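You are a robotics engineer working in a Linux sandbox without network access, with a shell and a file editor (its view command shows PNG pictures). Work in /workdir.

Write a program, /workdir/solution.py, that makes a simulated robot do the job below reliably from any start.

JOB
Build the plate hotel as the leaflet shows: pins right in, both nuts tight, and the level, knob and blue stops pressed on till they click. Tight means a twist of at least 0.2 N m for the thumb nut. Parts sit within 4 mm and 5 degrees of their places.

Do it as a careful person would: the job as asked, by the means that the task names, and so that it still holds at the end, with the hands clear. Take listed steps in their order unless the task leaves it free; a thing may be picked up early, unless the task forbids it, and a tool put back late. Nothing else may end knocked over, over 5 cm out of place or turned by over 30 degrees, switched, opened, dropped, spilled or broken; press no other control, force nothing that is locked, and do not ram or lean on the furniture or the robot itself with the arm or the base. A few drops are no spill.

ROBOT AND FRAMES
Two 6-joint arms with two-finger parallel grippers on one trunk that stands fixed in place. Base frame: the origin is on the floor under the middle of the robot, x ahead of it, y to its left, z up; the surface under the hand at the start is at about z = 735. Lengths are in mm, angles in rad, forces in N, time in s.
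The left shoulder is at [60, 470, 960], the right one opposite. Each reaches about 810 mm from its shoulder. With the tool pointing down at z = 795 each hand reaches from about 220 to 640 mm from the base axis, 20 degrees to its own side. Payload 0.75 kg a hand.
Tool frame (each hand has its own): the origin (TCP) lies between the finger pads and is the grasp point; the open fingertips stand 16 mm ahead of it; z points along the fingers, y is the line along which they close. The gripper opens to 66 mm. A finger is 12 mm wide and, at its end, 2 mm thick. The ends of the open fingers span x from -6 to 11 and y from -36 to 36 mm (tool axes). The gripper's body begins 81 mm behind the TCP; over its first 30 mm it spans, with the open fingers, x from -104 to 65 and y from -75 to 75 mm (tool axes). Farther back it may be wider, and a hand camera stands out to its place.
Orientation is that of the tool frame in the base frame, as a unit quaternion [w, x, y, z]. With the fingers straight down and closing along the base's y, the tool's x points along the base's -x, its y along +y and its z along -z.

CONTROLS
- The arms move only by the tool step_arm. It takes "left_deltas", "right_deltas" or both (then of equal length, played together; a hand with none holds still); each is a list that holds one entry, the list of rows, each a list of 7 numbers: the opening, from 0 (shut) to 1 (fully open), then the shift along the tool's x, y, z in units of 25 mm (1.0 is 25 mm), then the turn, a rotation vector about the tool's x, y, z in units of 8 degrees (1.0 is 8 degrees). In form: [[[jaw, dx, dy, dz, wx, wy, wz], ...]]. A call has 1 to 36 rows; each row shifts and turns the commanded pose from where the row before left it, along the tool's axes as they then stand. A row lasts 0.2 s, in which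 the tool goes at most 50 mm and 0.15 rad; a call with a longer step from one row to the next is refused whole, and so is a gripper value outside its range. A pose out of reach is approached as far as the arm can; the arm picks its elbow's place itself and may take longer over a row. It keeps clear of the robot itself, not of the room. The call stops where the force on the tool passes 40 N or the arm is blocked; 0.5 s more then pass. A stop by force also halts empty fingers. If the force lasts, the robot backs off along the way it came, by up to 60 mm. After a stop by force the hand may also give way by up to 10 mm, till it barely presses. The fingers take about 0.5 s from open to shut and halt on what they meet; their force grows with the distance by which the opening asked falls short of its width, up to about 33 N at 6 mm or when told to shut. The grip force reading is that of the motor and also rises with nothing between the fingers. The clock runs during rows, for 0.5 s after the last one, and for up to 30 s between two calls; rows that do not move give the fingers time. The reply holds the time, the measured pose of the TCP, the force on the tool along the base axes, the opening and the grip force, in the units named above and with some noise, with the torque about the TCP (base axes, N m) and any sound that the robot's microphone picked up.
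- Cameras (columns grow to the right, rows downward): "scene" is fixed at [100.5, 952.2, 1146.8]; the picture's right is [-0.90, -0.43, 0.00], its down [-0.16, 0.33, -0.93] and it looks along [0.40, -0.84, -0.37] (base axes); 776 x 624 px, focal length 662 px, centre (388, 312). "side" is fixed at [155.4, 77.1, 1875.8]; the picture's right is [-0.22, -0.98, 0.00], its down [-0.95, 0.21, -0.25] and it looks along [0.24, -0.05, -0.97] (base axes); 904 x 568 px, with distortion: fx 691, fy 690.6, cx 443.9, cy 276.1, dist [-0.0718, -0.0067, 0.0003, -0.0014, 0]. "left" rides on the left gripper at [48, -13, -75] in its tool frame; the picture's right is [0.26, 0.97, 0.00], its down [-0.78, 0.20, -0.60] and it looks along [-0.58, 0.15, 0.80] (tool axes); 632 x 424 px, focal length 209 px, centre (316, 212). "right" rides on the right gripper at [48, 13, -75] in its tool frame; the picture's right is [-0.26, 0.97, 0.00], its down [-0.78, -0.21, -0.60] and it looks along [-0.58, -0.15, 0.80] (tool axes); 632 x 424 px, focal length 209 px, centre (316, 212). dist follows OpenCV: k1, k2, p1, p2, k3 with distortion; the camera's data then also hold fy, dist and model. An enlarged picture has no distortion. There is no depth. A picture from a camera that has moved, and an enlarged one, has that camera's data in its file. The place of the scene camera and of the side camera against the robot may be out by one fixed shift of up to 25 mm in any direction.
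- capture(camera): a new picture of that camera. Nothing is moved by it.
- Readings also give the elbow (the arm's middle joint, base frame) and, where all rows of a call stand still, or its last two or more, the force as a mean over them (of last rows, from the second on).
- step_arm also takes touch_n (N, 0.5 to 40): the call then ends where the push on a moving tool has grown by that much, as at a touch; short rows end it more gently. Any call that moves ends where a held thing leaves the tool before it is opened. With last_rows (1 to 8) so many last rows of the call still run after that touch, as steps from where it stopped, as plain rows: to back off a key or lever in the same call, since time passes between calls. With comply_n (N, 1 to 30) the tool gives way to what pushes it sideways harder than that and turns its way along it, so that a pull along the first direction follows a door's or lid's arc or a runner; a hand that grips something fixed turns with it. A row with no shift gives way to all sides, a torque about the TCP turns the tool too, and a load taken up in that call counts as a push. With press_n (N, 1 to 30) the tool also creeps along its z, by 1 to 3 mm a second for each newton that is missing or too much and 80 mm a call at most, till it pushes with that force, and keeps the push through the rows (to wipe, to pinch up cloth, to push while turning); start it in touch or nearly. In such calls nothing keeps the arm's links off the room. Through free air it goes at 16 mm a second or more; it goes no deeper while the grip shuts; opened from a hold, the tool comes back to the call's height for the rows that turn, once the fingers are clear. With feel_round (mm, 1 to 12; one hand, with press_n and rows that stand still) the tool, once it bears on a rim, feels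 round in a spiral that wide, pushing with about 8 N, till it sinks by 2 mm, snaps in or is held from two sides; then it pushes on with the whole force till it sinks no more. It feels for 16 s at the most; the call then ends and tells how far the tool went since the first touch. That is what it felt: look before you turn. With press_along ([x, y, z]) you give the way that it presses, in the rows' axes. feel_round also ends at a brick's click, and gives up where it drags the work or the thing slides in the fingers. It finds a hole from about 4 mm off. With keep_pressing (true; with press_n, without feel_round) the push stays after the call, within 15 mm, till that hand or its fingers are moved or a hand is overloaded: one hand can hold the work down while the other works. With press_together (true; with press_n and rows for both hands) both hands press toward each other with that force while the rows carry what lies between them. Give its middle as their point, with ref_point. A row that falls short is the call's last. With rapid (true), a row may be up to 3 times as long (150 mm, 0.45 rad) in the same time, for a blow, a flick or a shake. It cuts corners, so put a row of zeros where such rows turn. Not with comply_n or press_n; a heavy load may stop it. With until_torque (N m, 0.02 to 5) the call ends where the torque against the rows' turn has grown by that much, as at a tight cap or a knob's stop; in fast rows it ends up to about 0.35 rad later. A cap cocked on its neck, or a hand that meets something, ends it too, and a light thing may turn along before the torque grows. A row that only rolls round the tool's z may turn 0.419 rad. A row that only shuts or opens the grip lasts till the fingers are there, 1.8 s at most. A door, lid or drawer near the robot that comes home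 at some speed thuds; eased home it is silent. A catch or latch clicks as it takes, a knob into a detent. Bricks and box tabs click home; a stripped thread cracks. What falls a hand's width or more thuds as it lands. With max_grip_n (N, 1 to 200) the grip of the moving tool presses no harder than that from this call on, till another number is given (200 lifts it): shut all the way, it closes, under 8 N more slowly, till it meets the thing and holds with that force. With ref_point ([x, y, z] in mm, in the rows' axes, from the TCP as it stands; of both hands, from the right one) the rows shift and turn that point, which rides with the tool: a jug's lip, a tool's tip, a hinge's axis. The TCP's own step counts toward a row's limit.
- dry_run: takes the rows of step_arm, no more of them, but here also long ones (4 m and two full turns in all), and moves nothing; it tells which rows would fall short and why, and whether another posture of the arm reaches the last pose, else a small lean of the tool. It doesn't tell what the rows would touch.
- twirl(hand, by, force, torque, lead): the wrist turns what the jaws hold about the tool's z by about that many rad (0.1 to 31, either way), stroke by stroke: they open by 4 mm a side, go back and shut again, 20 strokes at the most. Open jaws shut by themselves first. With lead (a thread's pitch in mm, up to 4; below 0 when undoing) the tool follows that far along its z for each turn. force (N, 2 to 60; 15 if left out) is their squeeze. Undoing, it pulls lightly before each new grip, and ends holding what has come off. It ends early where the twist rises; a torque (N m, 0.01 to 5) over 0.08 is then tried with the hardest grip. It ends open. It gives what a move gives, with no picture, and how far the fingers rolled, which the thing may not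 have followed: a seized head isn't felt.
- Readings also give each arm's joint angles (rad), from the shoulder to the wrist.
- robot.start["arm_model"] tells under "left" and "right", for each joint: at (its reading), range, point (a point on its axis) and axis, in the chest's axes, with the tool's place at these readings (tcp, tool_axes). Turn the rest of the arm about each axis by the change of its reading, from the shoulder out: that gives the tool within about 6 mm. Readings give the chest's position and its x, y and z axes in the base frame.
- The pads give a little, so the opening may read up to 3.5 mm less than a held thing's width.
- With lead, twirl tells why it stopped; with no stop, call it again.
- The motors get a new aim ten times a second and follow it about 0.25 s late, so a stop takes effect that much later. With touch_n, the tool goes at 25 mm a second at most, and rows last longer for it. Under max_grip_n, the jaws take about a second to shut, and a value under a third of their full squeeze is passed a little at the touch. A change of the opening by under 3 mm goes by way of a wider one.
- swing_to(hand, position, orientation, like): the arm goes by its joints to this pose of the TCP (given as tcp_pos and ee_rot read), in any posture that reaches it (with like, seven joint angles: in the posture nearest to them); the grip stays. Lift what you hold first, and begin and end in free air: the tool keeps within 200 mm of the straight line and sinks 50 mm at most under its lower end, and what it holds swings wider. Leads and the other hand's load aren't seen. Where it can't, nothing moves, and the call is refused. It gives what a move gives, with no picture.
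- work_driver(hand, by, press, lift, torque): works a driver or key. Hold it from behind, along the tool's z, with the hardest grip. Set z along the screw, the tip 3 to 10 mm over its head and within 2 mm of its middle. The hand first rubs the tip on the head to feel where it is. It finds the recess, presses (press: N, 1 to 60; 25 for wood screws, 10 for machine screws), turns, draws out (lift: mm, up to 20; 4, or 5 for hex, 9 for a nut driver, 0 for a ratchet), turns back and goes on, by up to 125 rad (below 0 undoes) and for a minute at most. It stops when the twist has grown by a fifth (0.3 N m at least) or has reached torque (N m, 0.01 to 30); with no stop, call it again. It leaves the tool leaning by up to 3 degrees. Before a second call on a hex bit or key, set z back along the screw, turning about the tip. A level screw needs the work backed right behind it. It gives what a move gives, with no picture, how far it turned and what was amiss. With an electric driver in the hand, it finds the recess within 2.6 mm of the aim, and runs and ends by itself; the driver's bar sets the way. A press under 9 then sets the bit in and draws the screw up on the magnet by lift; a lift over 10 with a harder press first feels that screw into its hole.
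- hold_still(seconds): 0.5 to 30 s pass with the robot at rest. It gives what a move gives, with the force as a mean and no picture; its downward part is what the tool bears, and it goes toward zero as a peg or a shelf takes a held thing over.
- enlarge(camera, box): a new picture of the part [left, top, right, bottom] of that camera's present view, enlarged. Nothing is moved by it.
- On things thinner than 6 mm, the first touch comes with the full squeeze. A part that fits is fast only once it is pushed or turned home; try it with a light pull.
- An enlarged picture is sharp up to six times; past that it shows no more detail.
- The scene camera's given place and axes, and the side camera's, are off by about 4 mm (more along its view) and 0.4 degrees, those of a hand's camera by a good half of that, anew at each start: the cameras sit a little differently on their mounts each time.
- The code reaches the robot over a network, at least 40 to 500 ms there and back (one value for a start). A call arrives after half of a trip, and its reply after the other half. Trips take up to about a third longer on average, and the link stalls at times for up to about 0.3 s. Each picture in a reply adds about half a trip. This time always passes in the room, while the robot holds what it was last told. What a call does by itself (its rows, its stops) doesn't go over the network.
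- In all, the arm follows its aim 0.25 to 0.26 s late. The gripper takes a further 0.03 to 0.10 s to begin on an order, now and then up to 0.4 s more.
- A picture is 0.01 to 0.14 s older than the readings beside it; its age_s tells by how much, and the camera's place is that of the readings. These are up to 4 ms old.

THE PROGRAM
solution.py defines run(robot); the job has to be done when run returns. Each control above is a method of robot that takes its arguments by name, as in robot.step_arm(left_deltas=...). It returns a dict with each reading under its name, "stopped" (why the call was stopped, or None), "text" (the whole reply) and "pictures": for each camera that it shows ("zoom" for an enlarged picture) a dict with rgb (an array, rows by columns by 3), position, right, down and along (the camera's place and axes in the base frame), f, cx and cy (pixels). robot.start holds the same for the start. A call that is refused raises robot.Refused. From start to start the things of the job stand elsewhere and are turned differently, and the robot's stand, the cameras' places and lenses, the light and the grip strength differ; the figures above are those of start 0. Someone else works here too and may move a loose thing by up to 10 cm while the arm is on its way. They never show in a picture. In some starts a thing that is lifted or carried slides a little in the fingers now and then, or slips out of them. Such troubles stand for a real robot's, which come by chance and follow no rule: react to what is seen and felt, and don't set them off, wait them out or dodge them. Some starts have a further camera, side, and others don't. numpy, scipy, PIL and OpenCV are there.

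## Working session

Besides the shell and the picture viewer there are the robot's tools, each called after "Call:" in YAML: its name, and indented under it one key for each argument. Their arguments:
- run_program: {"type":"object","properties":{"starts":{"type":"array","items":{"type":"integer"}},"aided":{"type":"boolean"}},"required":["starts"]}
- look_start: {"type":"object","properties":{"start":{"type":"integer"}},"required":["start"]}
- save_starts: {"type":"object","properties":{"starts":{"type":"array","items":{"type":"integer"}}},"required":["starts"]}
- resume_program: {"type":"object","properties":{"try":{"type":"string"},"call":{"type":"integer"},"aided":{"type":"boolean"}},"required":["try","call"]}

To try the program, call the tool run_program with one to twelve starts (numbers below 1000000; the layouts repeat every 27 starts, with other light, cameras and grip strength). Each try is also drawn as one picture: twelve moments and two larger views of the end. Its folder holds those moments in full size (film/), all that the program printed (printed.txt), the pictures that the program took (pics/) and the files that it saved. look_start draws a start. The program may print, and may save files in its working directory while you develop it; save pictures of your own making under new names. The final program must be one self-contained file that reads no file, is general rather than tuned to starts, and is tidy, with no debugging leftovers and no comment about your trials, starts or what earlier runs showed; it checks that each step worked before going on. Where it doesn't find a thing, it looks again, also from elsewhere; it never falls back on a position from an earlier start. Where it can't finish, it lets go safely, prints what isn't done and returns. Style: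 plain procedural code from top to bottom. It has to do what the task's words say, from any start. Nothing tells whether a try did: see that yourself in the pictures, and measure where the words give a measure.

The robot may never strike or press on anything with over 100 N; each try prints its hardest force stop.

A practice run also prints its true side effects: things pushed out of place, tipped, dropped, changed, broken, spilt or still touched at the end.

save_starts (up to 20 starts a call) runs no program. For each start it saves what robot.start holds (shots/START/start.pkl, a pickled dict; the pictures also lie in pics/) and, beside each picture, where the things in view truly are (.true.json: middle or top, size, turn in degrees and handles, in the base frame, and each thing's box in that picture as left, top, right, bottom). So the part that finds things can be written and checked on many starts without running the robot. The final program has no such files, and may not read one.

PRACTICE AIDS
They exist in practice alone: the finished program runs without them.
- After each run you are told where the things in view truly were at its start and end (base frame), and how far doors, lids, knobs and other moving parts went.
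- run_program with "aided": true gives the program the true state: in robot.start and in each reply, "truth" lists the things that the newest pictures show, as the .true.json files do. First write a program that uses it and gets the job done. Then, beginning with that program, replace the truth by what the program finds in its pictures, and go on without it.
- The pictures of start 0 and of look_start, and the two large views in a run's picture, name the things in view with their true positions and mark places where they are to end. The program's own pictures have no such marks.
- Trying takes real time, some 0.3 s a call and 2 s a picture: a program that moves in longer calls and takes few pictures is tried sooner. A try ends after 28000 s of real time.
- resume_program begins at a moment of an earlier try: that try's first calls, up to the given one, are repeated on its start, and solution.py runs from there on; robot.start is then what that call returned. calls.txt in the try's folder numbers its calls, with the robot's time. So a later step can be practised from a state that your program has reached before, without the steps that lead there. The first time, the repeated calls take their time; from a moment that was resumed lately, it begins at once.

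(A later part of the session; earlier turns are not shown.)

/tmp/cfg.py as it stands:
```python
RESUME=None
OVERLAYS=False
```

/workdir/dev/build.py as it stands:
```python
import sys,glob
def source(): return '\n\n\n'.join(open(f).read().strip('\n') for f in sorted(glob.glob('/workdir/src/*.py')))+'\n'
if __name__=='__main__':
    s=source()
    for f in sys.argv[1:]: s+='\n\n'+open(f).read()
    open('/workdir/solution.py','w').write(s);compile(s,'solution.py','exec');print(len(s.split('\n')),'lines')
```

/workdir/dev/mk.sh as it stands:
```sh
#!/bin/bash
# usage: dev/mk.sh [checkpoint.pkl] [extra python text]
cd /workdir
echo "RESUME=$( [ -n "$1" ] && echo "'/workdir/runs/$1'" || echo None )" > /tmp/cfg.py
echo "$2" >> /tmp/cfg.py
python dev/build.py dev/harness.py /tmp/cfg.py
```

```bash
cd /workdir; cat src/k_work.py
```

```text
# ---------------------------------------------------------------- keeping track of things that stray

def play_of(thing):
    """The covariance by which the thing may stray without being noticed."""
    if thing.parent is None:
        return spread_at(upright_frame(thing), [1.5, 1.5, 0.05, 0.001, 0.001, 0.015])
    if any(thing.parent is arm.tool for arm in room.arms):
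        return spread_at(inv(thing.local) @ shift(PAD), [1.5, 0.1, 1.5, 0.006, 0.06, 0.006])
    spread = [0.3, 0.4, 0.2, 0.015, 0.008, 0.012] if thing.kind == "upright" else [0.4, 0.4, 0.6, 0.015, 0.015, 0.015]
    return spread_at(shift(leading_end(thing.kind)), spread)


def stray(thing, scale):
    """Lets the thing stray by so many times its play: from where it was, or about its home if it has one."""
    kept = 1
    if thing.built and thing.home is not None:
        kept = np.sqrt(max(1 - scale ** 2, 0))
        thing.local = blend(thing.home, thing.local, kept)
    loosen(thing, play_of(thing) * scale ** 2, kept)


def belief():
    return room.cov.copy(), [t.local for t in room.things]


def believe(state):
    room.cov = state[0].copy()
    for thing, local in zip(room.things, state[1]):
        thing.local = local


def follow_up(arm, pictures, thing, least=0.6):
    """Observes a thing that may have strayed, and takes it to have strayed no more than it must."""
    before, fits = belief(), []
    for scale in (0.08, 1, 3.5):
        for loose in [t for t in room.things if rides_on(thing, t)]:
            stray(loose, scale)
        fit = fit_thing(arm, pictures, thing, thorough=scale > 1)
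        fit.state = belief()
        believe(before)
        if fit.count < 12 and scale < 1:
            return None
        if fit.match >= least and fit.surprise < 25:
            fits.append(fit)
    for fit in fits:
        if fit.score + 4 > 0.96 * max(other.score for other in fits):
            believe(fit.state)
            correct(fit.H, fit.S, fit.change, fit.cov)
            return True
    return False


def lies_reversed(arm, pictures, thing):
    """Whether a loose thing fits the pictures better end for end; if so, that is taken in."""
    long = thing.kind in ("nest", "upright", "pin")
    if thing.parent is not None or not (long or (thing.fallen and thing.kind in ("stop", "level"))):
        return False
    before, fits, middle = belief(), [], shift(middle_of(thing.shape))
    for angle in 0, pi:
        flip = rot_z(angle) if thing.kind in ("nest", "pin") else rot_y(angle)
        set_on_table(thing, place(thing) @ middle @ pose(flip) @ inv(middle), 12 if long else 2)
        fits.append((fit_thing(arm, pictures, thing, thorough=long), belief()))
        believe(before)
    (straight, _), (fit, state) = fits
    if fit.match < 0.75 or (fit.match < straight.match + 0.07 if long else fit.proof < straight.proof + 4):
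        return False
    believe(state)
    correct(fit.H, fit.S, fit.change, fit.cov)
    return True


def look_at(arm, thing, margin=12):
    """Whether the thing shows about where and how it is believed to be; None if that is out of sight."""
    pictures = look_over(arm, apply(place(thing), skin_of(thing.shape)), margin)
    return follow_up(arm, pictures, thing) and not lies_reversed(arm, pictures, thing)


def search_round(arm, thing, point):
    """Looks for a missing thing that may have fallen from this point."""
    thing.fallen = thing.kind != "foot" and thing.shape is not TARGET_IN_HOLDER
    for distance, leans, across in (370, (0, 15, 30), EY), (370, (0, 15, 30), EX), (300, (45, 60), None):
        if thing in room.missing and go_and_view(arm, (*point[:2], TABLE), distance, leans, across):
            study(arm, (*point[:2], 320))


def look_again(arm, thing):
    """Looks for a thing that has just been missed: where it was, then on the table round that."""
    middle = centre_of(thing)
    for distance, leans in (200, (0, 15, 30, 45)), (330, (0, 15, 30)), (260, (30, 45)):
        if go_and_view(arm, middle, distance, leans):
            if thing in room.things and look_at(arm, thing):
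                return
            if not thing.built and thing in room.things:
                lose(thing)
            if (thing in room.missing and find_in_view(arm, shoot_clear_half(arm), thing, (*middle[:2], 170))
                    and make_sure(arm, thing)):
                return
    if thing in room.things:
        lose(thing)
    search_round(arm, thing, middle)


# ---------------------------------------------------------------- taking a part

def steer(arm, goal, point=PAD, tolerance=0.7, tries=3):
    """Brings the tool to the goal, till this point of it is within the tolerance."""
    for _ in range(tries):
        if norm(apply(goal, point) - apply(place(arm.tool), point)) > tolerance and not glide(arm, goal):
            return False
    return True


def holds(arm, width):
    return max(width - 5, 1.2) < arm.width < width + 4


def reach_for(hand, thing, grip, approach):
    """Comes by these joint angles and shuts the fingers on the thing. Backs away and looks if that fails."""
    arm = hand.arm
    arm.jaw = min(hand.opening, OPEN)
    if not travel(arm, approach):
        return False
    seen = look_at(arm, thing)
    if seen or (seen is None and thing.fallen):
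        goal = place(thing) @ grip
        if glide(arm, goal @ shift(0, 0, -12), 14) and steer(arm, goal, PAD, 1.2):
            set_jaw(arm, 0)
            if holds(arm, hand.width):
                return True
        let_go(arm, hand.opening)
        if look_at(arm, thing):
            return False
    look_again(arm, thing)
    return False


def let_go(arm, opening):
    """Opens the fingers, leaves what they held where it is and backs away."""
    set_jaw(arm, opening - 2)
    T = place(arm.tool)
    return any(glide(arm, shift(0, 0, up) @ T @ shift(0, 0, -back))
               for back, up in ((50, 0), (30, 0), (20, 20), (0, 25)))


def grasp(plan, approach):
    """Grips the part where it is; the fingers centre and square it between them."""
    arm, part, grip, room.heard = plan.arm, plan.part, plan.pick.squared, ""
    park(other_arm(arm))
    if not reach_for(plan, part, plan.pick.grip, approach):
        return False
    if part.shape is TARGET_IN_HOLDER:
        add_thing("holder", None, place(part))
        part.shape = KINDS["target"].shape
    hand_over(part, arm.tool)
    part.built, part.local = False, part.local @ plan.pick.grip @ inv(grip)
    pads = inv(part.local) @ shift(PAD)
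    loosen(part, spread_at(pads, [0.3, 2.5, 0.3, 0.04, 0.01, 0.06]))
    measure(part, arm.tool, inv(grip), spread_at(pads, [30, 0.15, 30, 0.006, 1, 0.006]))
    return True


def take(plan):
    """Grips and lifts the part. One that is then held, but not seen where it should be, is put back."""
    if not grasp(plan, plan.pick.path[1]):
        return False
    arm, part, low = plan.arm, plan.part, place(plan.arm.tool)
    glide(arm, shift(plan.pick.poses[2][:3, 3] - plan.pick.poses[0][:3, 3]) @ low)
    if look_at(arm, part, 8):
        return True
    set_jaw(arm, 0, 3)
    if part.kind == "target" or not holds(arm, plan.width) or look_at(arm, part, 8) is not False:
        return True
    glide(arm, low)
    hand_over(part, None)
    let_go(arm, plan.opening)
    look_again(arm, part)
    return False


# ---------------------------------------------------------------- fitting a part

SNAP_FITS = "knob", "stop", "level"


def tool_at(plan, offset):
    """The tool's pose that holds the part at this offset from its seat."""
    return seat_pose(plan.seat) @ shift(offset) @ plan.put.symmetry @ inv(plan.part.local @ plan.pick.symmetry)


def offset_of(plan):
    """Where the part's leading end is, from where it belongs."""
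    tip = leading_end(plan.part.kind)
    return apply(inv(seat_pose(plan.seat)) @ place(plan.part), tip) - tip


def still_out(plan):
    return -offset_of(plan) @ plan.seat.way


def way_in_hand(plan):
    return (inv(place(plan.arm.tool)) @ seat_pose(plan.seat))[:3, :3] @ plan.seat.way


def has_snapped(plan):
    """Whether a snap fit has clicked since it was gripped, and has not popped out since."""
    return plan.seat.kind in SNAP_FITS and max(map(room.heard.rfind, ("snap", "click"))) > room.heard.rfind("pop")


def has_entered(plan):
    inside = still_out(plan) < plan.seat.depth - 3 and norm(np.cross(offset_of(plan), plan.seat.way)) < 6
    return inside or has_snapped(plan)


def is_home(plan):
    """Whether the part is right in and square; a long one must not be turned aside either."""
    kind, way = plan.seat.kind, plan.seat.way
    tilt = turn_vector(inv(seat_pose(plan.seat) @ plan.put.symmetry @ inv(plan.pick.symmetry)) @ place(plan.part))
    aside = {"nest": 2.3, "upright": 6, "bar": 6, "post": 6, "target": 6}.get(kind, 360)
    return (norm(offset_of(plan)) < 4 and still_out(plan) < 2.5
            and norm(np.cross(tilt, way)) < radians(6) and abs(tilt @ way) < radians(aside))


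def look_at_fit(plan):
    """Looks at the part's leading end and at the mouth of its seat. False if either isn't there."""
    arm, part, seat = plan.arm, plan.part, plan.seat
    tip = leading_end(part.kind)
    points = [apply(place(part), tip), apply(seat_pose(seat), tip - seat.depth * seat.way)]
    pictures = look_over(arm, points, np.clip(norm(part.shape.hi - part.shape.lo) / 1.5, 22, 34))
    return False not in [follow_up(arm, pictures, thing) for thing in (part, seat.parent)]


def search_pattern(way):
    """Offsets across the way, from the middle outward."""
    a, b = [axis for axis in np.eye(3) if axis @ way == 0]
    rings = (0, 3), (1.2, 5), (2.3, 4)
    return [r * (a * cos(2.4 * k + r) + b * sin(2.4 * k + r)) for r, count in rings for k in range(count)]


def hover(plan, aside):
    """Holds the part a little before the mouth of its seat. False if the hand cannot."""
    for height in 11, 5:
        if can_go_on(plan) and glide(plan.arm, tool_at(plan, aside - plan.seat.way * (plan.seat.depth + height))):
            plan.outside = plan.arm.q
            return True
    return False


def sink_to_mouth(plan, aside):
    """Brings the part just short of the mouth in short steps, so that no joint turns back."""
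    seat, corrections = plan.seat, 0
    for _ in range(6):
        above = still_out(plan) - seat.depth
        corrections += above < 4.5
        if corrections > 2 or (corrections and norm(np.cross(offset_of(plan) - aside, seat.way)) < 0.7):
            break
        height = min(above - 0.3, max(3.5, 0.55 * above))
        glide(plan.arm, tool_at(plan, aside - seat.way * (seat.depth + height)))


def enter(plan, aside, feel):
    """Tries to bring the part's leading end into the mouth of its seat, if need be by feel.

    Returns by how much it drifted aside on the way.
    """
    arm, seat, drift = plan.arm, plan.seat, np.zeros(3)
    look_at_fit(plan)
    sink_to_mouth(plan, aside)
    if holds(arm, plan.width):
        shove(arm, line_to(arm, tool_at(plan, aside - seat.way * (seat.depth - 6.5)), 2.5))
        if not has_entered(plan):
            drift = np.cross(seat.way, np.cross(offset_of(plan) - aside, seat.way))
            relax(arm)
            if feel:
                command(arm, [arm.aim], press_n=3, feel_round=3, press_along=way_in_hand(plan).tolist())
                stand_easy(arm)
        look_at_fit(plan)
    return drift


def push_along(plan, newtons):
    force = way_in_hand(plan) * newtons
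    press(plan.arm, np.r_[force, np.cross(PAD, force)])


def push_home(plan):
    """Slides the entered part to the end of its way and presses it there.

    A snap fit is pressed till it clicks, and lightly from then on, since it comes off at a slight pull.
    """
    arm, seat = plan.arm, plan.seat
    if not has_snapped(plan):
        shove(arm, line_to(arm, tool_at(plan, seat.way * 2), 5))
    for newtons in (8, 13, 18, 23, 27) if seat.kind in SNAP_FITS else (seat.force,):
        if not has_snapped(plan):
            push_along(plan, newtons)
    if seat.kind in SNAP_FITS:
        push_along(plan, 4)
    else:
        relax(arm)
    if not has_snapped(plan):
        look_at_fit(plan)
    return has_snapped(plan) if seat.kind in SNAP_FITS else is_home(plan)


def can_go_on(plan):
    """Whether the part is still held, and so that the hand can bring it home."""
    q = joints_for(plan.arm, tool_at(plan, 2 * plan.seat.way))
    return (holds(plan.arm, plan.width) and q is not None
            and gap(arm_bodies(plan.arm, q, plan.width)[2:4], all_but([plan.part]), 2) >= 2)


def insert(plan):
    """Brings the held part home from the stage, or from where it already is; else takes it back to the stage.

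    A snap fit that is in but has twice not clicked is left there, to be gripped anew.
    """
    arm, seat = plan.arm, plan.seat
    drift, pushes = np.zeros(3), 0
    for count, aside in enumerate(search_pattern(seat.way)):
        if count or not has_entered(plan):
            aside = aside - 0.6 * np.clip(drift, -2, 2)
            if not hover(plan, aside):
                break
            drift = enter(plan, aside, count in (5, 9) and len(KINDS[seat.kind].turns) == 24)
        if not can_go_on(plan):
            break
        pushes += has_entered(plan)
        if has_entered(plan) and (push_home(plan) or (pushes > 1 and is_home(plan))):
            return True
    if holds(arm, plan.width):
        follow(arm, steps_between(arm, arm.q, plan.outside, 8, 0.1))
        glide(arm, shift(seat_pose(seat)[:3, :3] @ (seat.stage + seat.way * (seat.depth + 8))) @ place(arm.tool))
    return False


def carry(plan):
    """Takes the held part to the stage of its seat."""
    for _ in range(3):
        plan.outside = joints_for(plan.arm, tool_at(plan, plan.seat.stage))
        if holds(plan.arm, plan.width) and plan.outside is not None and travel(plan.arm, plan.outside):
            return holds(plan.arm, plan.width)
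    return False


def release(plan):
    """Leaves the part in its seat, and looks whether it stays there."""
    arm, part, seat = plan.arm, plan.part, plan.seat
    hand_over(part, seat.parent)
    part.built, part.plan = seat.parent is not None, plan
    home = seat.home @ plan.put.symmetry @ inv(plan.pick.symmetry)
    if part.built:
        part.home = None if part.kind == "nut" else home
        loosen(part, play_of(part))
        measure(part, seat.parent, home, play_of(part))
    else:
        set_on_table(part, shift(*part.local[:2, 3] - home[:2, 3], 0) @ home, 3)
    let_go(arm, plan.opening)
    part.fast = has_snapped(plan)
    if not look_at(arm, part):
        look_again(arm, part)


def set_down(plan):
    """Lowers the held part onto its spot on the table."""
    arm, way = plan.arm, plan.seat.way
    look_at(arm, plan.part, 8)
    steer(arm, tool_at(plan, -4 * way))
    shove(arm, line_to(arm, tool_at(plan, 3 * way), 3))
    relax(arm)
    release(plan)


def give_up(plan):
    """Gets rid of a part that did not go in: puts it on a free spot, or else back, and looks how it lies."""
    arm, part = plan.arm, plan.part
    if holds(arm, plan.width):
        room.letdowns += [plan.pick.poses[0], plan.put.poses[0]]
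        grip = shift(4 * KINDS[part.kind].rest[2, :3]) @ inv(part.local @ plan.pick.symmetry)
        held, obstacles = Record(**{**vars(plan), "grip": grip, "total": 0}), gather(surroundings(arm))
        downs = filter(None, (with_put(held, spot, obstacles, 3) for spot in free_spots(part)))
        for down in itertools.islice(downs, 8):
            if holds(arm, plan.width) and carry(down):
                return set_down(down)
    if holds(arm, plan.width) and travel(arm, plan.pick.path[2]):
        glide(arm, shift(0, 0, 3 - height_of(moving_bodies(arm, arm.q, plan.opening))) @ place(arm.tool))
    hand_over(part, None)
    lose(part)
    let_go(arm, plan.opening)
    search_round(arm, part, centre_of(part))


def fit_in(plan):
    """Inserts the held part and lets go of it. One that slips there may have stayed in the seat."""
    if insert(plan) or not holds(plan.arm, plan.width):
        release(plan)
    else:
        give_up(plan)


def seek_foot(plan):
    """Puts the held part down, clear of wherever the foot may have been moved to, and looks for that."""
    foot = things_of("foot")[0]
    leeway = add_thing("leeway", None, place(foot))
    give_up(plan)
    room.things.remove(leeway)
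    look_again(plan.arm, foot)


def move_part(plan):
    """Takes a part to its seat, or to a spot on the table."""
    if plan.seat.parent is not None:
        plan.part.seat = plan.seat
    if not take(plan):
        room.letdowns.append(plan.pick.poses[0])
    elif not carry(plan):
        give_up(plan)
    elif plan.seat.parent is None:
        set_down(plan)
    elif look_at_fit(plan) or look_at_fit(plan):
        fit_in(plan)
    elif look_at(plan.arm, plan.seat.parent) is False:
        seek_foot(plan)
    else:
        give_up(plan)


def press_in_again(part):
    """Grips a part that is in its seat and pushes it home once more.

    A snap fit that is home, and makes no sound under the full force, has clicked unheard before.
    """
    plan = part.plan
    approach = joints_for(plan.arm, place(part) @ plan.pick.grip @ shift(0, 0, -50))
    if approach is not None and grasp(plan, approach):
        fit_in(plan)
        part.fast = part.built and (part.fast or (is_home(plan) and "pop" not in room.heard))
```

```bash
cd /workdir; cat src/z_run.py src/i_find.py
```

```text
# ---------------------------------------------------------------- the job

def set_up(robot):
    vars(room).update(robot=robot, cov=np.zeros((0, 0)), nodes=[], things=[], missing=[], heard="", letdowns=[],
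                      chance=np.random.RandomState(0), verbose=0)
    stand = add_thing("stand", None, np.eye(4), [0.1, 0.1, 12, 0.002, 0.002, 0.001])
    room.arms = [add_arm(name, stand, robot.start) for name in ("left", "right")]
    for arm in room.arms:
        calibrate_camera(arm, make_picture(robot.start["pictures"][arm.name]))
    for kind, count in KIT.items():
        for _ in range(count):
            lose(add_thing(kind, None, np.eye(4)))
    next(t for t in room.missing if t.kind == "target").shape = TARGET_IN_HOLDER


def part_in(seat):
    return next((t for t in things_of(seat.kind, True)
                 if t.parent is seat.parent and norm(t.local[:3, 3] - seat.local[:3, 3]) < 25), None)


def is_done(part):
    """Whether a part that has been put in needs no more work."""
    return part.fast if part.kind in ("nut", *SNAP_FITS) else is_home(part.plan)


def advance(parts, seats):
    """Makes the next move toward filling the seats, with a fallen part first. False if there is none."""
    fallen, foot = [part for part in parts if part.fallen], things_of("foot")[0]
    site = place(foot)
    if norm(site[:3, 3] - foot.site[:3, 3]) > 20:
        make_room(foot, SITE)
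        return True
    own = [seat for seat in seats if any(part.seat is seat for part in fallen)]
    plan = (fallen and plan_next(fallen, own or seats)) or plan_next(parts, seats)
    if plan:
        move_part(plan)
    return (bool(plan) or any(put_aside(part, lambda t: not can_be_taken(t, site)) for part in fallen)
            or clear_around(parts, site))


def fill(seats):
    """Fits a part into each of the seats. Returns whether that worked."""
    kind = seats[0].kind
    for _ in range(8 * len(seats)):
        unfinished = [part for part in map(part_in, seats) if part and not is_done(part)]
        empty = [seat for seat in seats if not part_in(seat)]
        if unfinished:
            (screw_down if kind == "nut" else press_in_again)(unfinished[0])
        elif empty:
            look_for([kind, "foot"])
            if not (things_of("foot") and things_of(kind) and advance(things_of(kind), empty)):
                return False
        else:
            return True
    return False


def steps():
    """The leaflet's steps: for each a name and the seats to fill."""
    foot = things_of("foot")[0]
    yield "uprights", [make_seat("upright", foot, (x, 75.8, 14), 40, 8) for x in (-60, 60)]
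    pins = [make_seat("pin", foot, (x, 61.8, 34), 29, 8, EY) for x in (-60, 60)]
    yield "pins", pins
    yield "tie bar", [make_seat("bar", foot, (0, 75.8, 199.2), 23, 5)]
    uprights = things_of("upright", True)
    yield "thumb nuts", [make_seat("nut", upright, (0, 0, NUT_DOWN + 6.8), 6, 3) for upright in uprights]
    yield "knob", [make_seat("knob", things_of("bar", True)[0], (0, 0, 10), 12, 20)]
    for pin in things_of("pin", True):
        press_in_again(pin)
    yield "pins", pins
    for name, height in ("lower", 49.9), ("upper", 120.2):
        nests = [make_seat("nest", u, (0, -93.1, height), 21.8, 4, aside=-25 * EY) for u in uprights]
        yield name + " nests", nests
        yield name + " stops", [make_seat("stop", part_in(nest), (0, -74.6, 29.8), 10, 20) for nest in nests]
        yield name + " nests", nests
    yield "post", [make_seat("post", foot, (138, -59.8, 14), 16, 10)]
    yield "level", [make_seat("level", foot, (-135.3, -59.8, 14), 6, 20)]
    yield "camera target", [make_seat("target", things_of("post", True)[0], (0, 0, 44), 14, 4)]


def build():
    if not (things_of("foot") and make_room(things_of("foot")[0], SITE)):
        print("Not done: the foot could not be found or brought into reach, and nothing is built.")
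        return
    for name, seats in steps():
        if not fill(seats):
            print("Not done:", name, "and the steps after it.")
            return


def run(robot):
    set_up(robot)
    survey()
    build()
    for arm in room.arms:
        park(arm)
# ---------------------------------------------------------------- finding things on the table

KIT = {"foot": 1, "leaflet": 1, "nest": 4, "upright": 2, "bar": 1, "target": 1,
       "knob": 1, "level": 1, "pin": 2, "stop": 4, "post": 1, "nut": 2}
COLOURS = {"knob": "red", "level": "green", "pin": "yellow", "stop": "blue", "post": "dark", "nut": "dark"}
SEARCH = {"foot": ((0, 2 * pi), [0]), "leaflet": ((-2, -1.1), [0]), "bar": ((0, pi), [0]),
          **dict.fromkeys(("nest", "upright"), ((0, pi), [0, pi])),
          "pin": ((0, pi), [a + b for a in (0, pi) for b in (0, 0.4, -0.4)]),
          **dict.fromkeys(("post", "target"), ((0, pi), [0, 0.5, -0.5]))}
WHOLE_TABLE = 530, 0, 750


def table_points(arm, uv, height=TABLE):
    """Where the rays through these pixels meet a level plane; far away for those that miss it."""
    camera = place(arm.camera)
    rays = np.c_[(uv - arm.lens.centre) / arm.lens.f, np.ones(len(uv))] @ camera[:3, :3].T
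    return camera[:3, 3] + rays * (camera[2, 3] - height) / np.maximum(-rays[:, 2:], 0.05)


def ground_under(points):
    """The height of the table, or of the foot's plate, below each of these points."""
    on_plate = [(np.abs(apply(inv(place(foot)), points)[:, :2]) < (165, 100)).all(1) for foot in things_of("foot")]
    return TABLE + 14 * sum(on_plate, np.zeros(len(points)))


def colour_classes(tone, bench):
    """How well each pixel fits each class of colour, judged against the blue of the table."""
    red, green, blue = np.moveaxis(tone, 2, 0)
    light, warm, fresh = (red + green + blue) / 3, red - blue, green - (red + blue) / 2
    bluish = bench & (warm < np.percentile(warm[bench], 12) + 0.07)
    warm, fresh = warm - np.median(warm[bluish]), fresh - np.median(fresh[bluish])
    plain = (bench & (np.abs(warm) < 0.07)).astype(np.float32)
    total, weight = [cv2.blur(m, (121, 121)) for m in (plain * light, plain)]
    light = light - (total + 0.02 * np.median(light[bluish])) / (weight + 0.02)
    table = ramp(np.abs(warm), 0.17, 0.09) * ramp(light, 0.3, 0.15) * ramp(light, -0.9, -0.6)
    return dict(table=table, solid=1 - table, blue=ramp(warm, -0.1, -0.3),
                dark=ramp(light, -0.25, -0.55) * ramp(warm, 0, 0.12) * ramp(warm, 0.8, 0.6),
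                red=ramp(warm, 0.5, 0.8) * ramp(fresh, -0.08, -0.2),
                green=ramp(warm, 0.15, 0.35) * ramp(fresh - 0.5 * warm, -0.17, -0.08) * ramp(fresh, 0.04, 0.12),
                yellow=ramp(warm, 0.4, 0.65) * ramp(fresh, -0.06, 0.04) * ramp(fresh - 0.5 * warm, -0.08, -0.17))


def ground_in_view(arm, height):
    """Masks of the camera's view: where the ground of this height could show, and which of that is the bench."""
    camera, size = place(arm.camera), tuple(int(v) for v in arm.lens.size)
    uv = np.stack(np.meshgrid(np.arange(1.5, size[0], 4), np.arange(1.5, size[1], 4)), -1)
    points = table_points(arm, uv.reshape(-1, 2), height)
    free = unhidden(apply(inv(camera), points + 2 * EZ), blockers_for(arm, None, camera))
    free &= ground_under(points) == height
    bench = free & (np.abs(points[:, :2] - (530, 0)) < (360, 620)).all(1)
    return [cv2.resize(m.reshape(uv.shape[:2]).astype(np.uint8), size) for m in (free, bench)]


def edge_map(picture):
    slope = norm([cv2.Sobel(picture.tone, -1, dx, 1 - dx, scale=1 / 8) for dx in (0, 1)], axis=(0, 3))
    return cv2.dilate(ramp(slope, 0.02, 0.06), np.ones((5, 5)))


def colour_maps(arm, pictures):
    """The classes of colour and the edges over the camera's whole view.

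    "free" marks where the table could show, and "bare" where it or the foot's plate should show no edge.
    """
    (free, bench), (plate, _) = ground_in_view(arm, TABLE), ground_in_view(arm, TABLE + 14)
    bare = cv2.erode(free, np.ones((5, 5))) | cv2.erode(plate, np.ones((5, 5)))
    maps = {"free": np.zeros(free.shape, np.float32)}
    for picture in pictures:
        scale = arm.lens.f / picture.f
        M = np.c_[np.eye(2) * scale, arm.lens.centre - picture.centre * scale]
        tone, edge = [cv2.warpAffine(image, M, free.shape[::-1], flags=cv2.INTER_NEAREST)
                      for image in (picture.tone, edge_map(picture))]
        shown = tone[..., 0] > 0
        if bench[shown].sum() > 500:
            for name, image in dict(colour_classes(tone, shown & (bench > 0)), edge=edge, free=free, bare=bare).items():
                maps.setdefault(name, 0 * maps["free"])[shown] = image[shown]
    return maps


def probes_of(thing, rest):
    """Pairs of a colour and points of a resting thing that show it: first inside it, then beside it."""
    kind, shape, back = thing.kind, thing.shape, inv(rest)
    large = kind in ("foot", "leaflet")
    margin, top = (7, 70) if large else (5, np.inf)
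    points = np.random.RandomState(0).uniform(shape.lo - 2 * margin, shape.hi + 2 * margin, (20000, 3))
    depth, feet = depth_outside(shape, points), apply(back, apply(rest, points) * (1, 1, 0))
    covered = sight_blocked(shape, apply(back, 1e4 * EZ), feet, 0.8 * margin).any(1)
    rim = np.minimum(points - shape.lo, shape.hi - points)[:, shape.hi - shape.lo > 100].min(1, initial=99)
    points = apply(rest, points)
    low = (points[:, 2] > 0) & (points[:, 2] < top)
    inside = points[(depth < -1) & low & ((rim > 5) & (rim < 16) if large else True)]
    beside = points[(depth > margin) & (depth < 1.5 * margin) & low & ~covered]
    probes = [(COLOURS.get(kind, "solid"), inside[:40]), ("table", beside[:40])]
    return probes + [("dark", points[(depth < 0) & (points[:, 2] > 22)][:24])] * (kind == "foot")


def map_values(arm, image, points):
    """The image's values at rows of points in the room; zero outside it."""
    uv = project(arm.lens, apply(inv(place(arm.camera)), points)).astype(np.float32)
    return np.vstack([cv2.remap(image, uv[k:k + 30000], None, cv2.INTER_NEAREST) for k in range(0, len(uv), 30000)])


def likely_spots(arm, maps, probes, turns, near, count):
    """The places and turns on the table where the probes best fit the colours; near is (x, y, radius)."""
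    colour, inside = probes[0]
    size = norm(inside[:, :2], axis=1).max()
    step = np.clip(size / 20, 2.5, 7)
    grid = np.stack(np.meshgrid(*[np.arange(c - near[2], c + near[2], step) for c in near[:2]], [TABLE]), -1)
    grid = grid.reshape(-1, 3)
    grid[:, 2] = ground_under(grid)
    nearby = cv2.dilate(maps[colour] * maps["free"], np.ones((9, 9) if size > 60 else (1, 1)))
    grid = grid[(np.abs(grid[:, :2] - (530, 0)) < (360, 720)).all(1)
                & (map_values(arm, nearby, grid[:, None] + np.percentile(inside[:, 2], 25) * EZ)[:, 0] > 0.4)]
    if not len(grid):
        return []
    turns = np.arange(*turns, np.clip(2.2 * step / size, 0.07, 0.4))
    scores = np.ones((len(turns), len(grid)))
    for colour, points in probes:
        image = (maps[colour] - 0.6) * maps["free"]
        scores *= [1 + map_values(arm, image, grid[:, None] + points @ rot_z(a).T).mean(1) / 0.6 for a in turns]
    found = []
    while len(found) < count and scores.max() > 1.25:
        a, k = np.unravel_index(scores.argmax(), scores.shape)
        found.append(pose(rot_z(turns[a]), grid[k]))
        scores[:, norm(grid - grid[k], axis=1) < 20 + size / 3] = 0
    return found


def set_on_table(thing, T, doubt):
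    """Believes the thing to rest at T, give or take doubt in mm and a hundredth of that in rad.

    One that has fallen may be propped up.
    """
    thing.parent, thing.local = None, T
    propped = [norm(thing.shape.hi - thing.shape.lo) / 20, 0.08, 0.08] if thing.fallen else [0.3, 0.003, 0.003]
    level = [5, 0.04, 0.04] if thing.kind == "leaflet" else propped
    loosen(thing, spread_at(upright_frame(thing), [doubt, doubt, *level, doubt / 100]), 0)


def rate_guess(arm, pictures, maps, thing, spot, rest, probes):
    """Fits the thing as resting near the spot; the fit's merit is zero if it is not there."""
    kind, shape = thing.kind, thing.shape
    set_on_table(thing, spot @ rest, 30)
    fit = fit_thing(arm, pictures, thing, np.clip(norm(shape.hi) / 20, 3, 10))
    fit.guess, T = thing.local, thing.local @ twist_pose(fit.change)
    inside, beside = [apply(T @ inv(rest), points)[None] for _, points in probes[:2]]
    shown = map_values(arm, maps["free"], np.hstack([inside, inside, beside])).mean()
    filled = map_values(arm, maps[probes[0][0]], inside).mean()
    others = gather([body_of(t) for t in room.things if t.kind not in ("unseen", "stand") and not rides_on(t, thing)
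                     and (kind, t.kind) != ("target", "holder")])
    least = 0.4 if thing.fallen else {"foot": 0.6, "leaflet": 0.6, "nest": 0.75, "upright": 0.75}.get(kind, 0.88)
    sound = (fit.match > 0.72 and fit.count > 15 and fit.surprise < 30 and filled > (0.25 if thing.fallen else 0.45 * shown)
             and shown > least and gap([(shape, T)], others, 0) > -4)
    fit.merit = sound * (fit.proof * (fit.weakest > 0.3) if thing.fallen else fit.match ** 2 * fit.score)
    if room.verbose: print('   ',kind, spot[:3, 3], round(yaw_of(spot), 2), rest[2,:3].round(1), 'match',round(fit.match, 2), fit.count, round(fit.score), round(fit.proof,1), 'sur',round(fit.surprise, 1),'shown', round(shown, 2),'filled',round(filled,2),'weakest',round(fit.weakest,2),sound)
    return fit


def resting_guesses(arm, pictures, maps, thing, near):
    """Yields the best fit of the thing, as it is laid out on the table, for each likely spot."""
    rest = KINDS[thing.kind].rest
    probes = probes_of(thing, rest)
    turns, flips = SEARCH.get(thing.kind, ((0, 0.01), [0]))
    for spot in likely_spots(arm, maps, probes, turns, near, 3):
        yield max((rate_guess(arm, pictures, maps, thing, spot @ pose(rot_z(a)), rest, probes) for a in flips),
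                  key=lambda fit: fit.merit)


def fallen_guesses(arm, pictures, maps, thing, near):
    """The fits of the thing in all ways that it may have fallen, the best first."""
    kind, maps, fits = KINDS[thing.kind], dict(maps, free=maps["bare"]), []
    for rest in [kind.rest] + kind.falls:
        edges = facing_edges(thing.shape, apply(inv(rest), 1e4 * EZ))
        outline = apply(rest, edges[edges[:, 13] > 0, :3])
        probes = [probes_of(thing, rest)[0], ("edge", outline[np.linspace(0, len(outline) - 1, 60).astype(int)])]
        flips = 2 if np.ptp(outline) > 100 else 1 if len(kind.turns) == 24 and abs(rest[2, 2]) > 0.9 else 8
        for spot in likely_spots(arm, maps, probes, (0, 2 * pi if flips > 1 else 0.01), near, 8 if flips == 2 else 3):
            fits += [rate_guess(arm, pictures, maps, thing, spot @ pose(rot_z(2 * pi * k / flips)), rest, probes)
                     for k in range(flips)]
    return sorted(fits, key=lambda fit: -fit.merit)


def find_in_view(arm, pictures, thing, near=WHOLE_TABLE):
    """Looks for a missing thing in these pictures."""
    maps = colour_maps(arm, pictures)
    guesses = fallen_guesses if thing.fallen else resting_guesses
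    for fit in guesses(arm, pictures, maps, thing, near) if "table" in maps else ():
        if fit.merit > 0:
            set_on_table(thing, fit.guess, 30)
            correct(fit.H, fit.S, fit.change, fit.cov)
            room.missing.remove(thing)
            room.things.append(thing)
            return True
    return False


def lose(thing):
    thing.built = False
    room.things.remove(thing)
    room.missing.append(thing)


def make_sure(arm, thing):
    """Finds a fallen thing anew from close by. False if it was a mistake."""
    middle, size = centre_of(thing), norm(thing.shape.hi - thing.shape.lo)
    if thing.fallen and any(go_and_view(arm, middle, distance + 0.7 * size, (30, 45, 60), thing=thing)
                            for distance in (110, 200)):
        pictures = look_over(arm, apply(place(thing), skin_of(thing.shape)), 15 + size / 6)
        lose(thing)
        return find_in_view(arm, pictures, thing, (*middle[:2], 20 + size / 2))
    return True


def study(arm, near=WHOLE_TABLE):
    """Follows up the known things in the camera's view and looks for the missing ones."""
    pictures = shoot_clear_half(arm)
    for thing in sorted(room.things, key=lambda t: -norm(t.shape.hi)):
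        if thing.kind in KIT and thing.kind != "leaflet":
            observe(arm, pictures, thing)
    found = []
    for kind in KIT:
        found += itertools.takewhile(lambda thing: find_in_view(arm, pictures, thing, near),
                                     [t for t in room.missing if t.kind == kind])
    for thing in found:
        make_sure(arm, thing)


SURVEY = [((480, 130), 430, (0, 15, 30), 0), ((330, 280), 420, (0, 15), 0), ((660, 280), 400, (0, 15, 30), 0),
          ((470, 60), 300, (45,), 1), ((470, 60), 300, (45,), -1)]
SECOND_LOOKS = [((x, y), 330, (0, 15, 30), quarter) for quarter in (0, 2)
                for x, y in ((700, 480), (300, 480), (500, 450), (290, 80), (720, 100), (520, 200))]


def scan(arm, views, needed=None):
    """Studies the table from these views on the arm's side, all of them or while needed() holds."""
    for (x, y), distance, leans, quarter in views:
        if needed is None or needed():
            across = rot_z(arm.side * quarter * pi / 2) @ EY
            if go_and_view(arm, (x, -arm.side * y, TABLE), distance, leans, across):
                study(arm)


def look_for(kinds):
    """Searches the table for the missing things of these kinds."""
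    def needed():
        return any(t.kind in kinds for t in room.missing)
    for views, arm in itertools.product((SECOND_LOOKS[:6], SURVEY[:3] + SECOND_LOOKS[6:]), room.arms[::-1]):
        if needed():
            park(other_arm(arm))
            scan(arm, views, needed)
    return not needed()


def survey():
    """Finds the kit and, from seeing it in many postures, the arms' offsets."""
    unseen = add_thing("unseen", None, np.eye(4))
    for arm in room.arms:
        park(other_arm(arm))
        scan(arm, SURVEY)
    look_for(KIT)
    room.things.remove(unseen)
    mark_bench()


def mark_bench():
    """Takes the ground that the kit covers as safe to put things on."""
    points = np.vstack([apply(place(t), skin_of(t.shape)) for t in room.things if t.kind in KIT] + [[450, 0, 0]])
    room.bench = points[:, :2].min(0), points[:, :2].max(0)
```

```bash
cd /workdir; bash dev/mk.sh "" "OVERLAYS=False"; wc -l solution.py
```

```text
2640 lines
2639 solution.py
```

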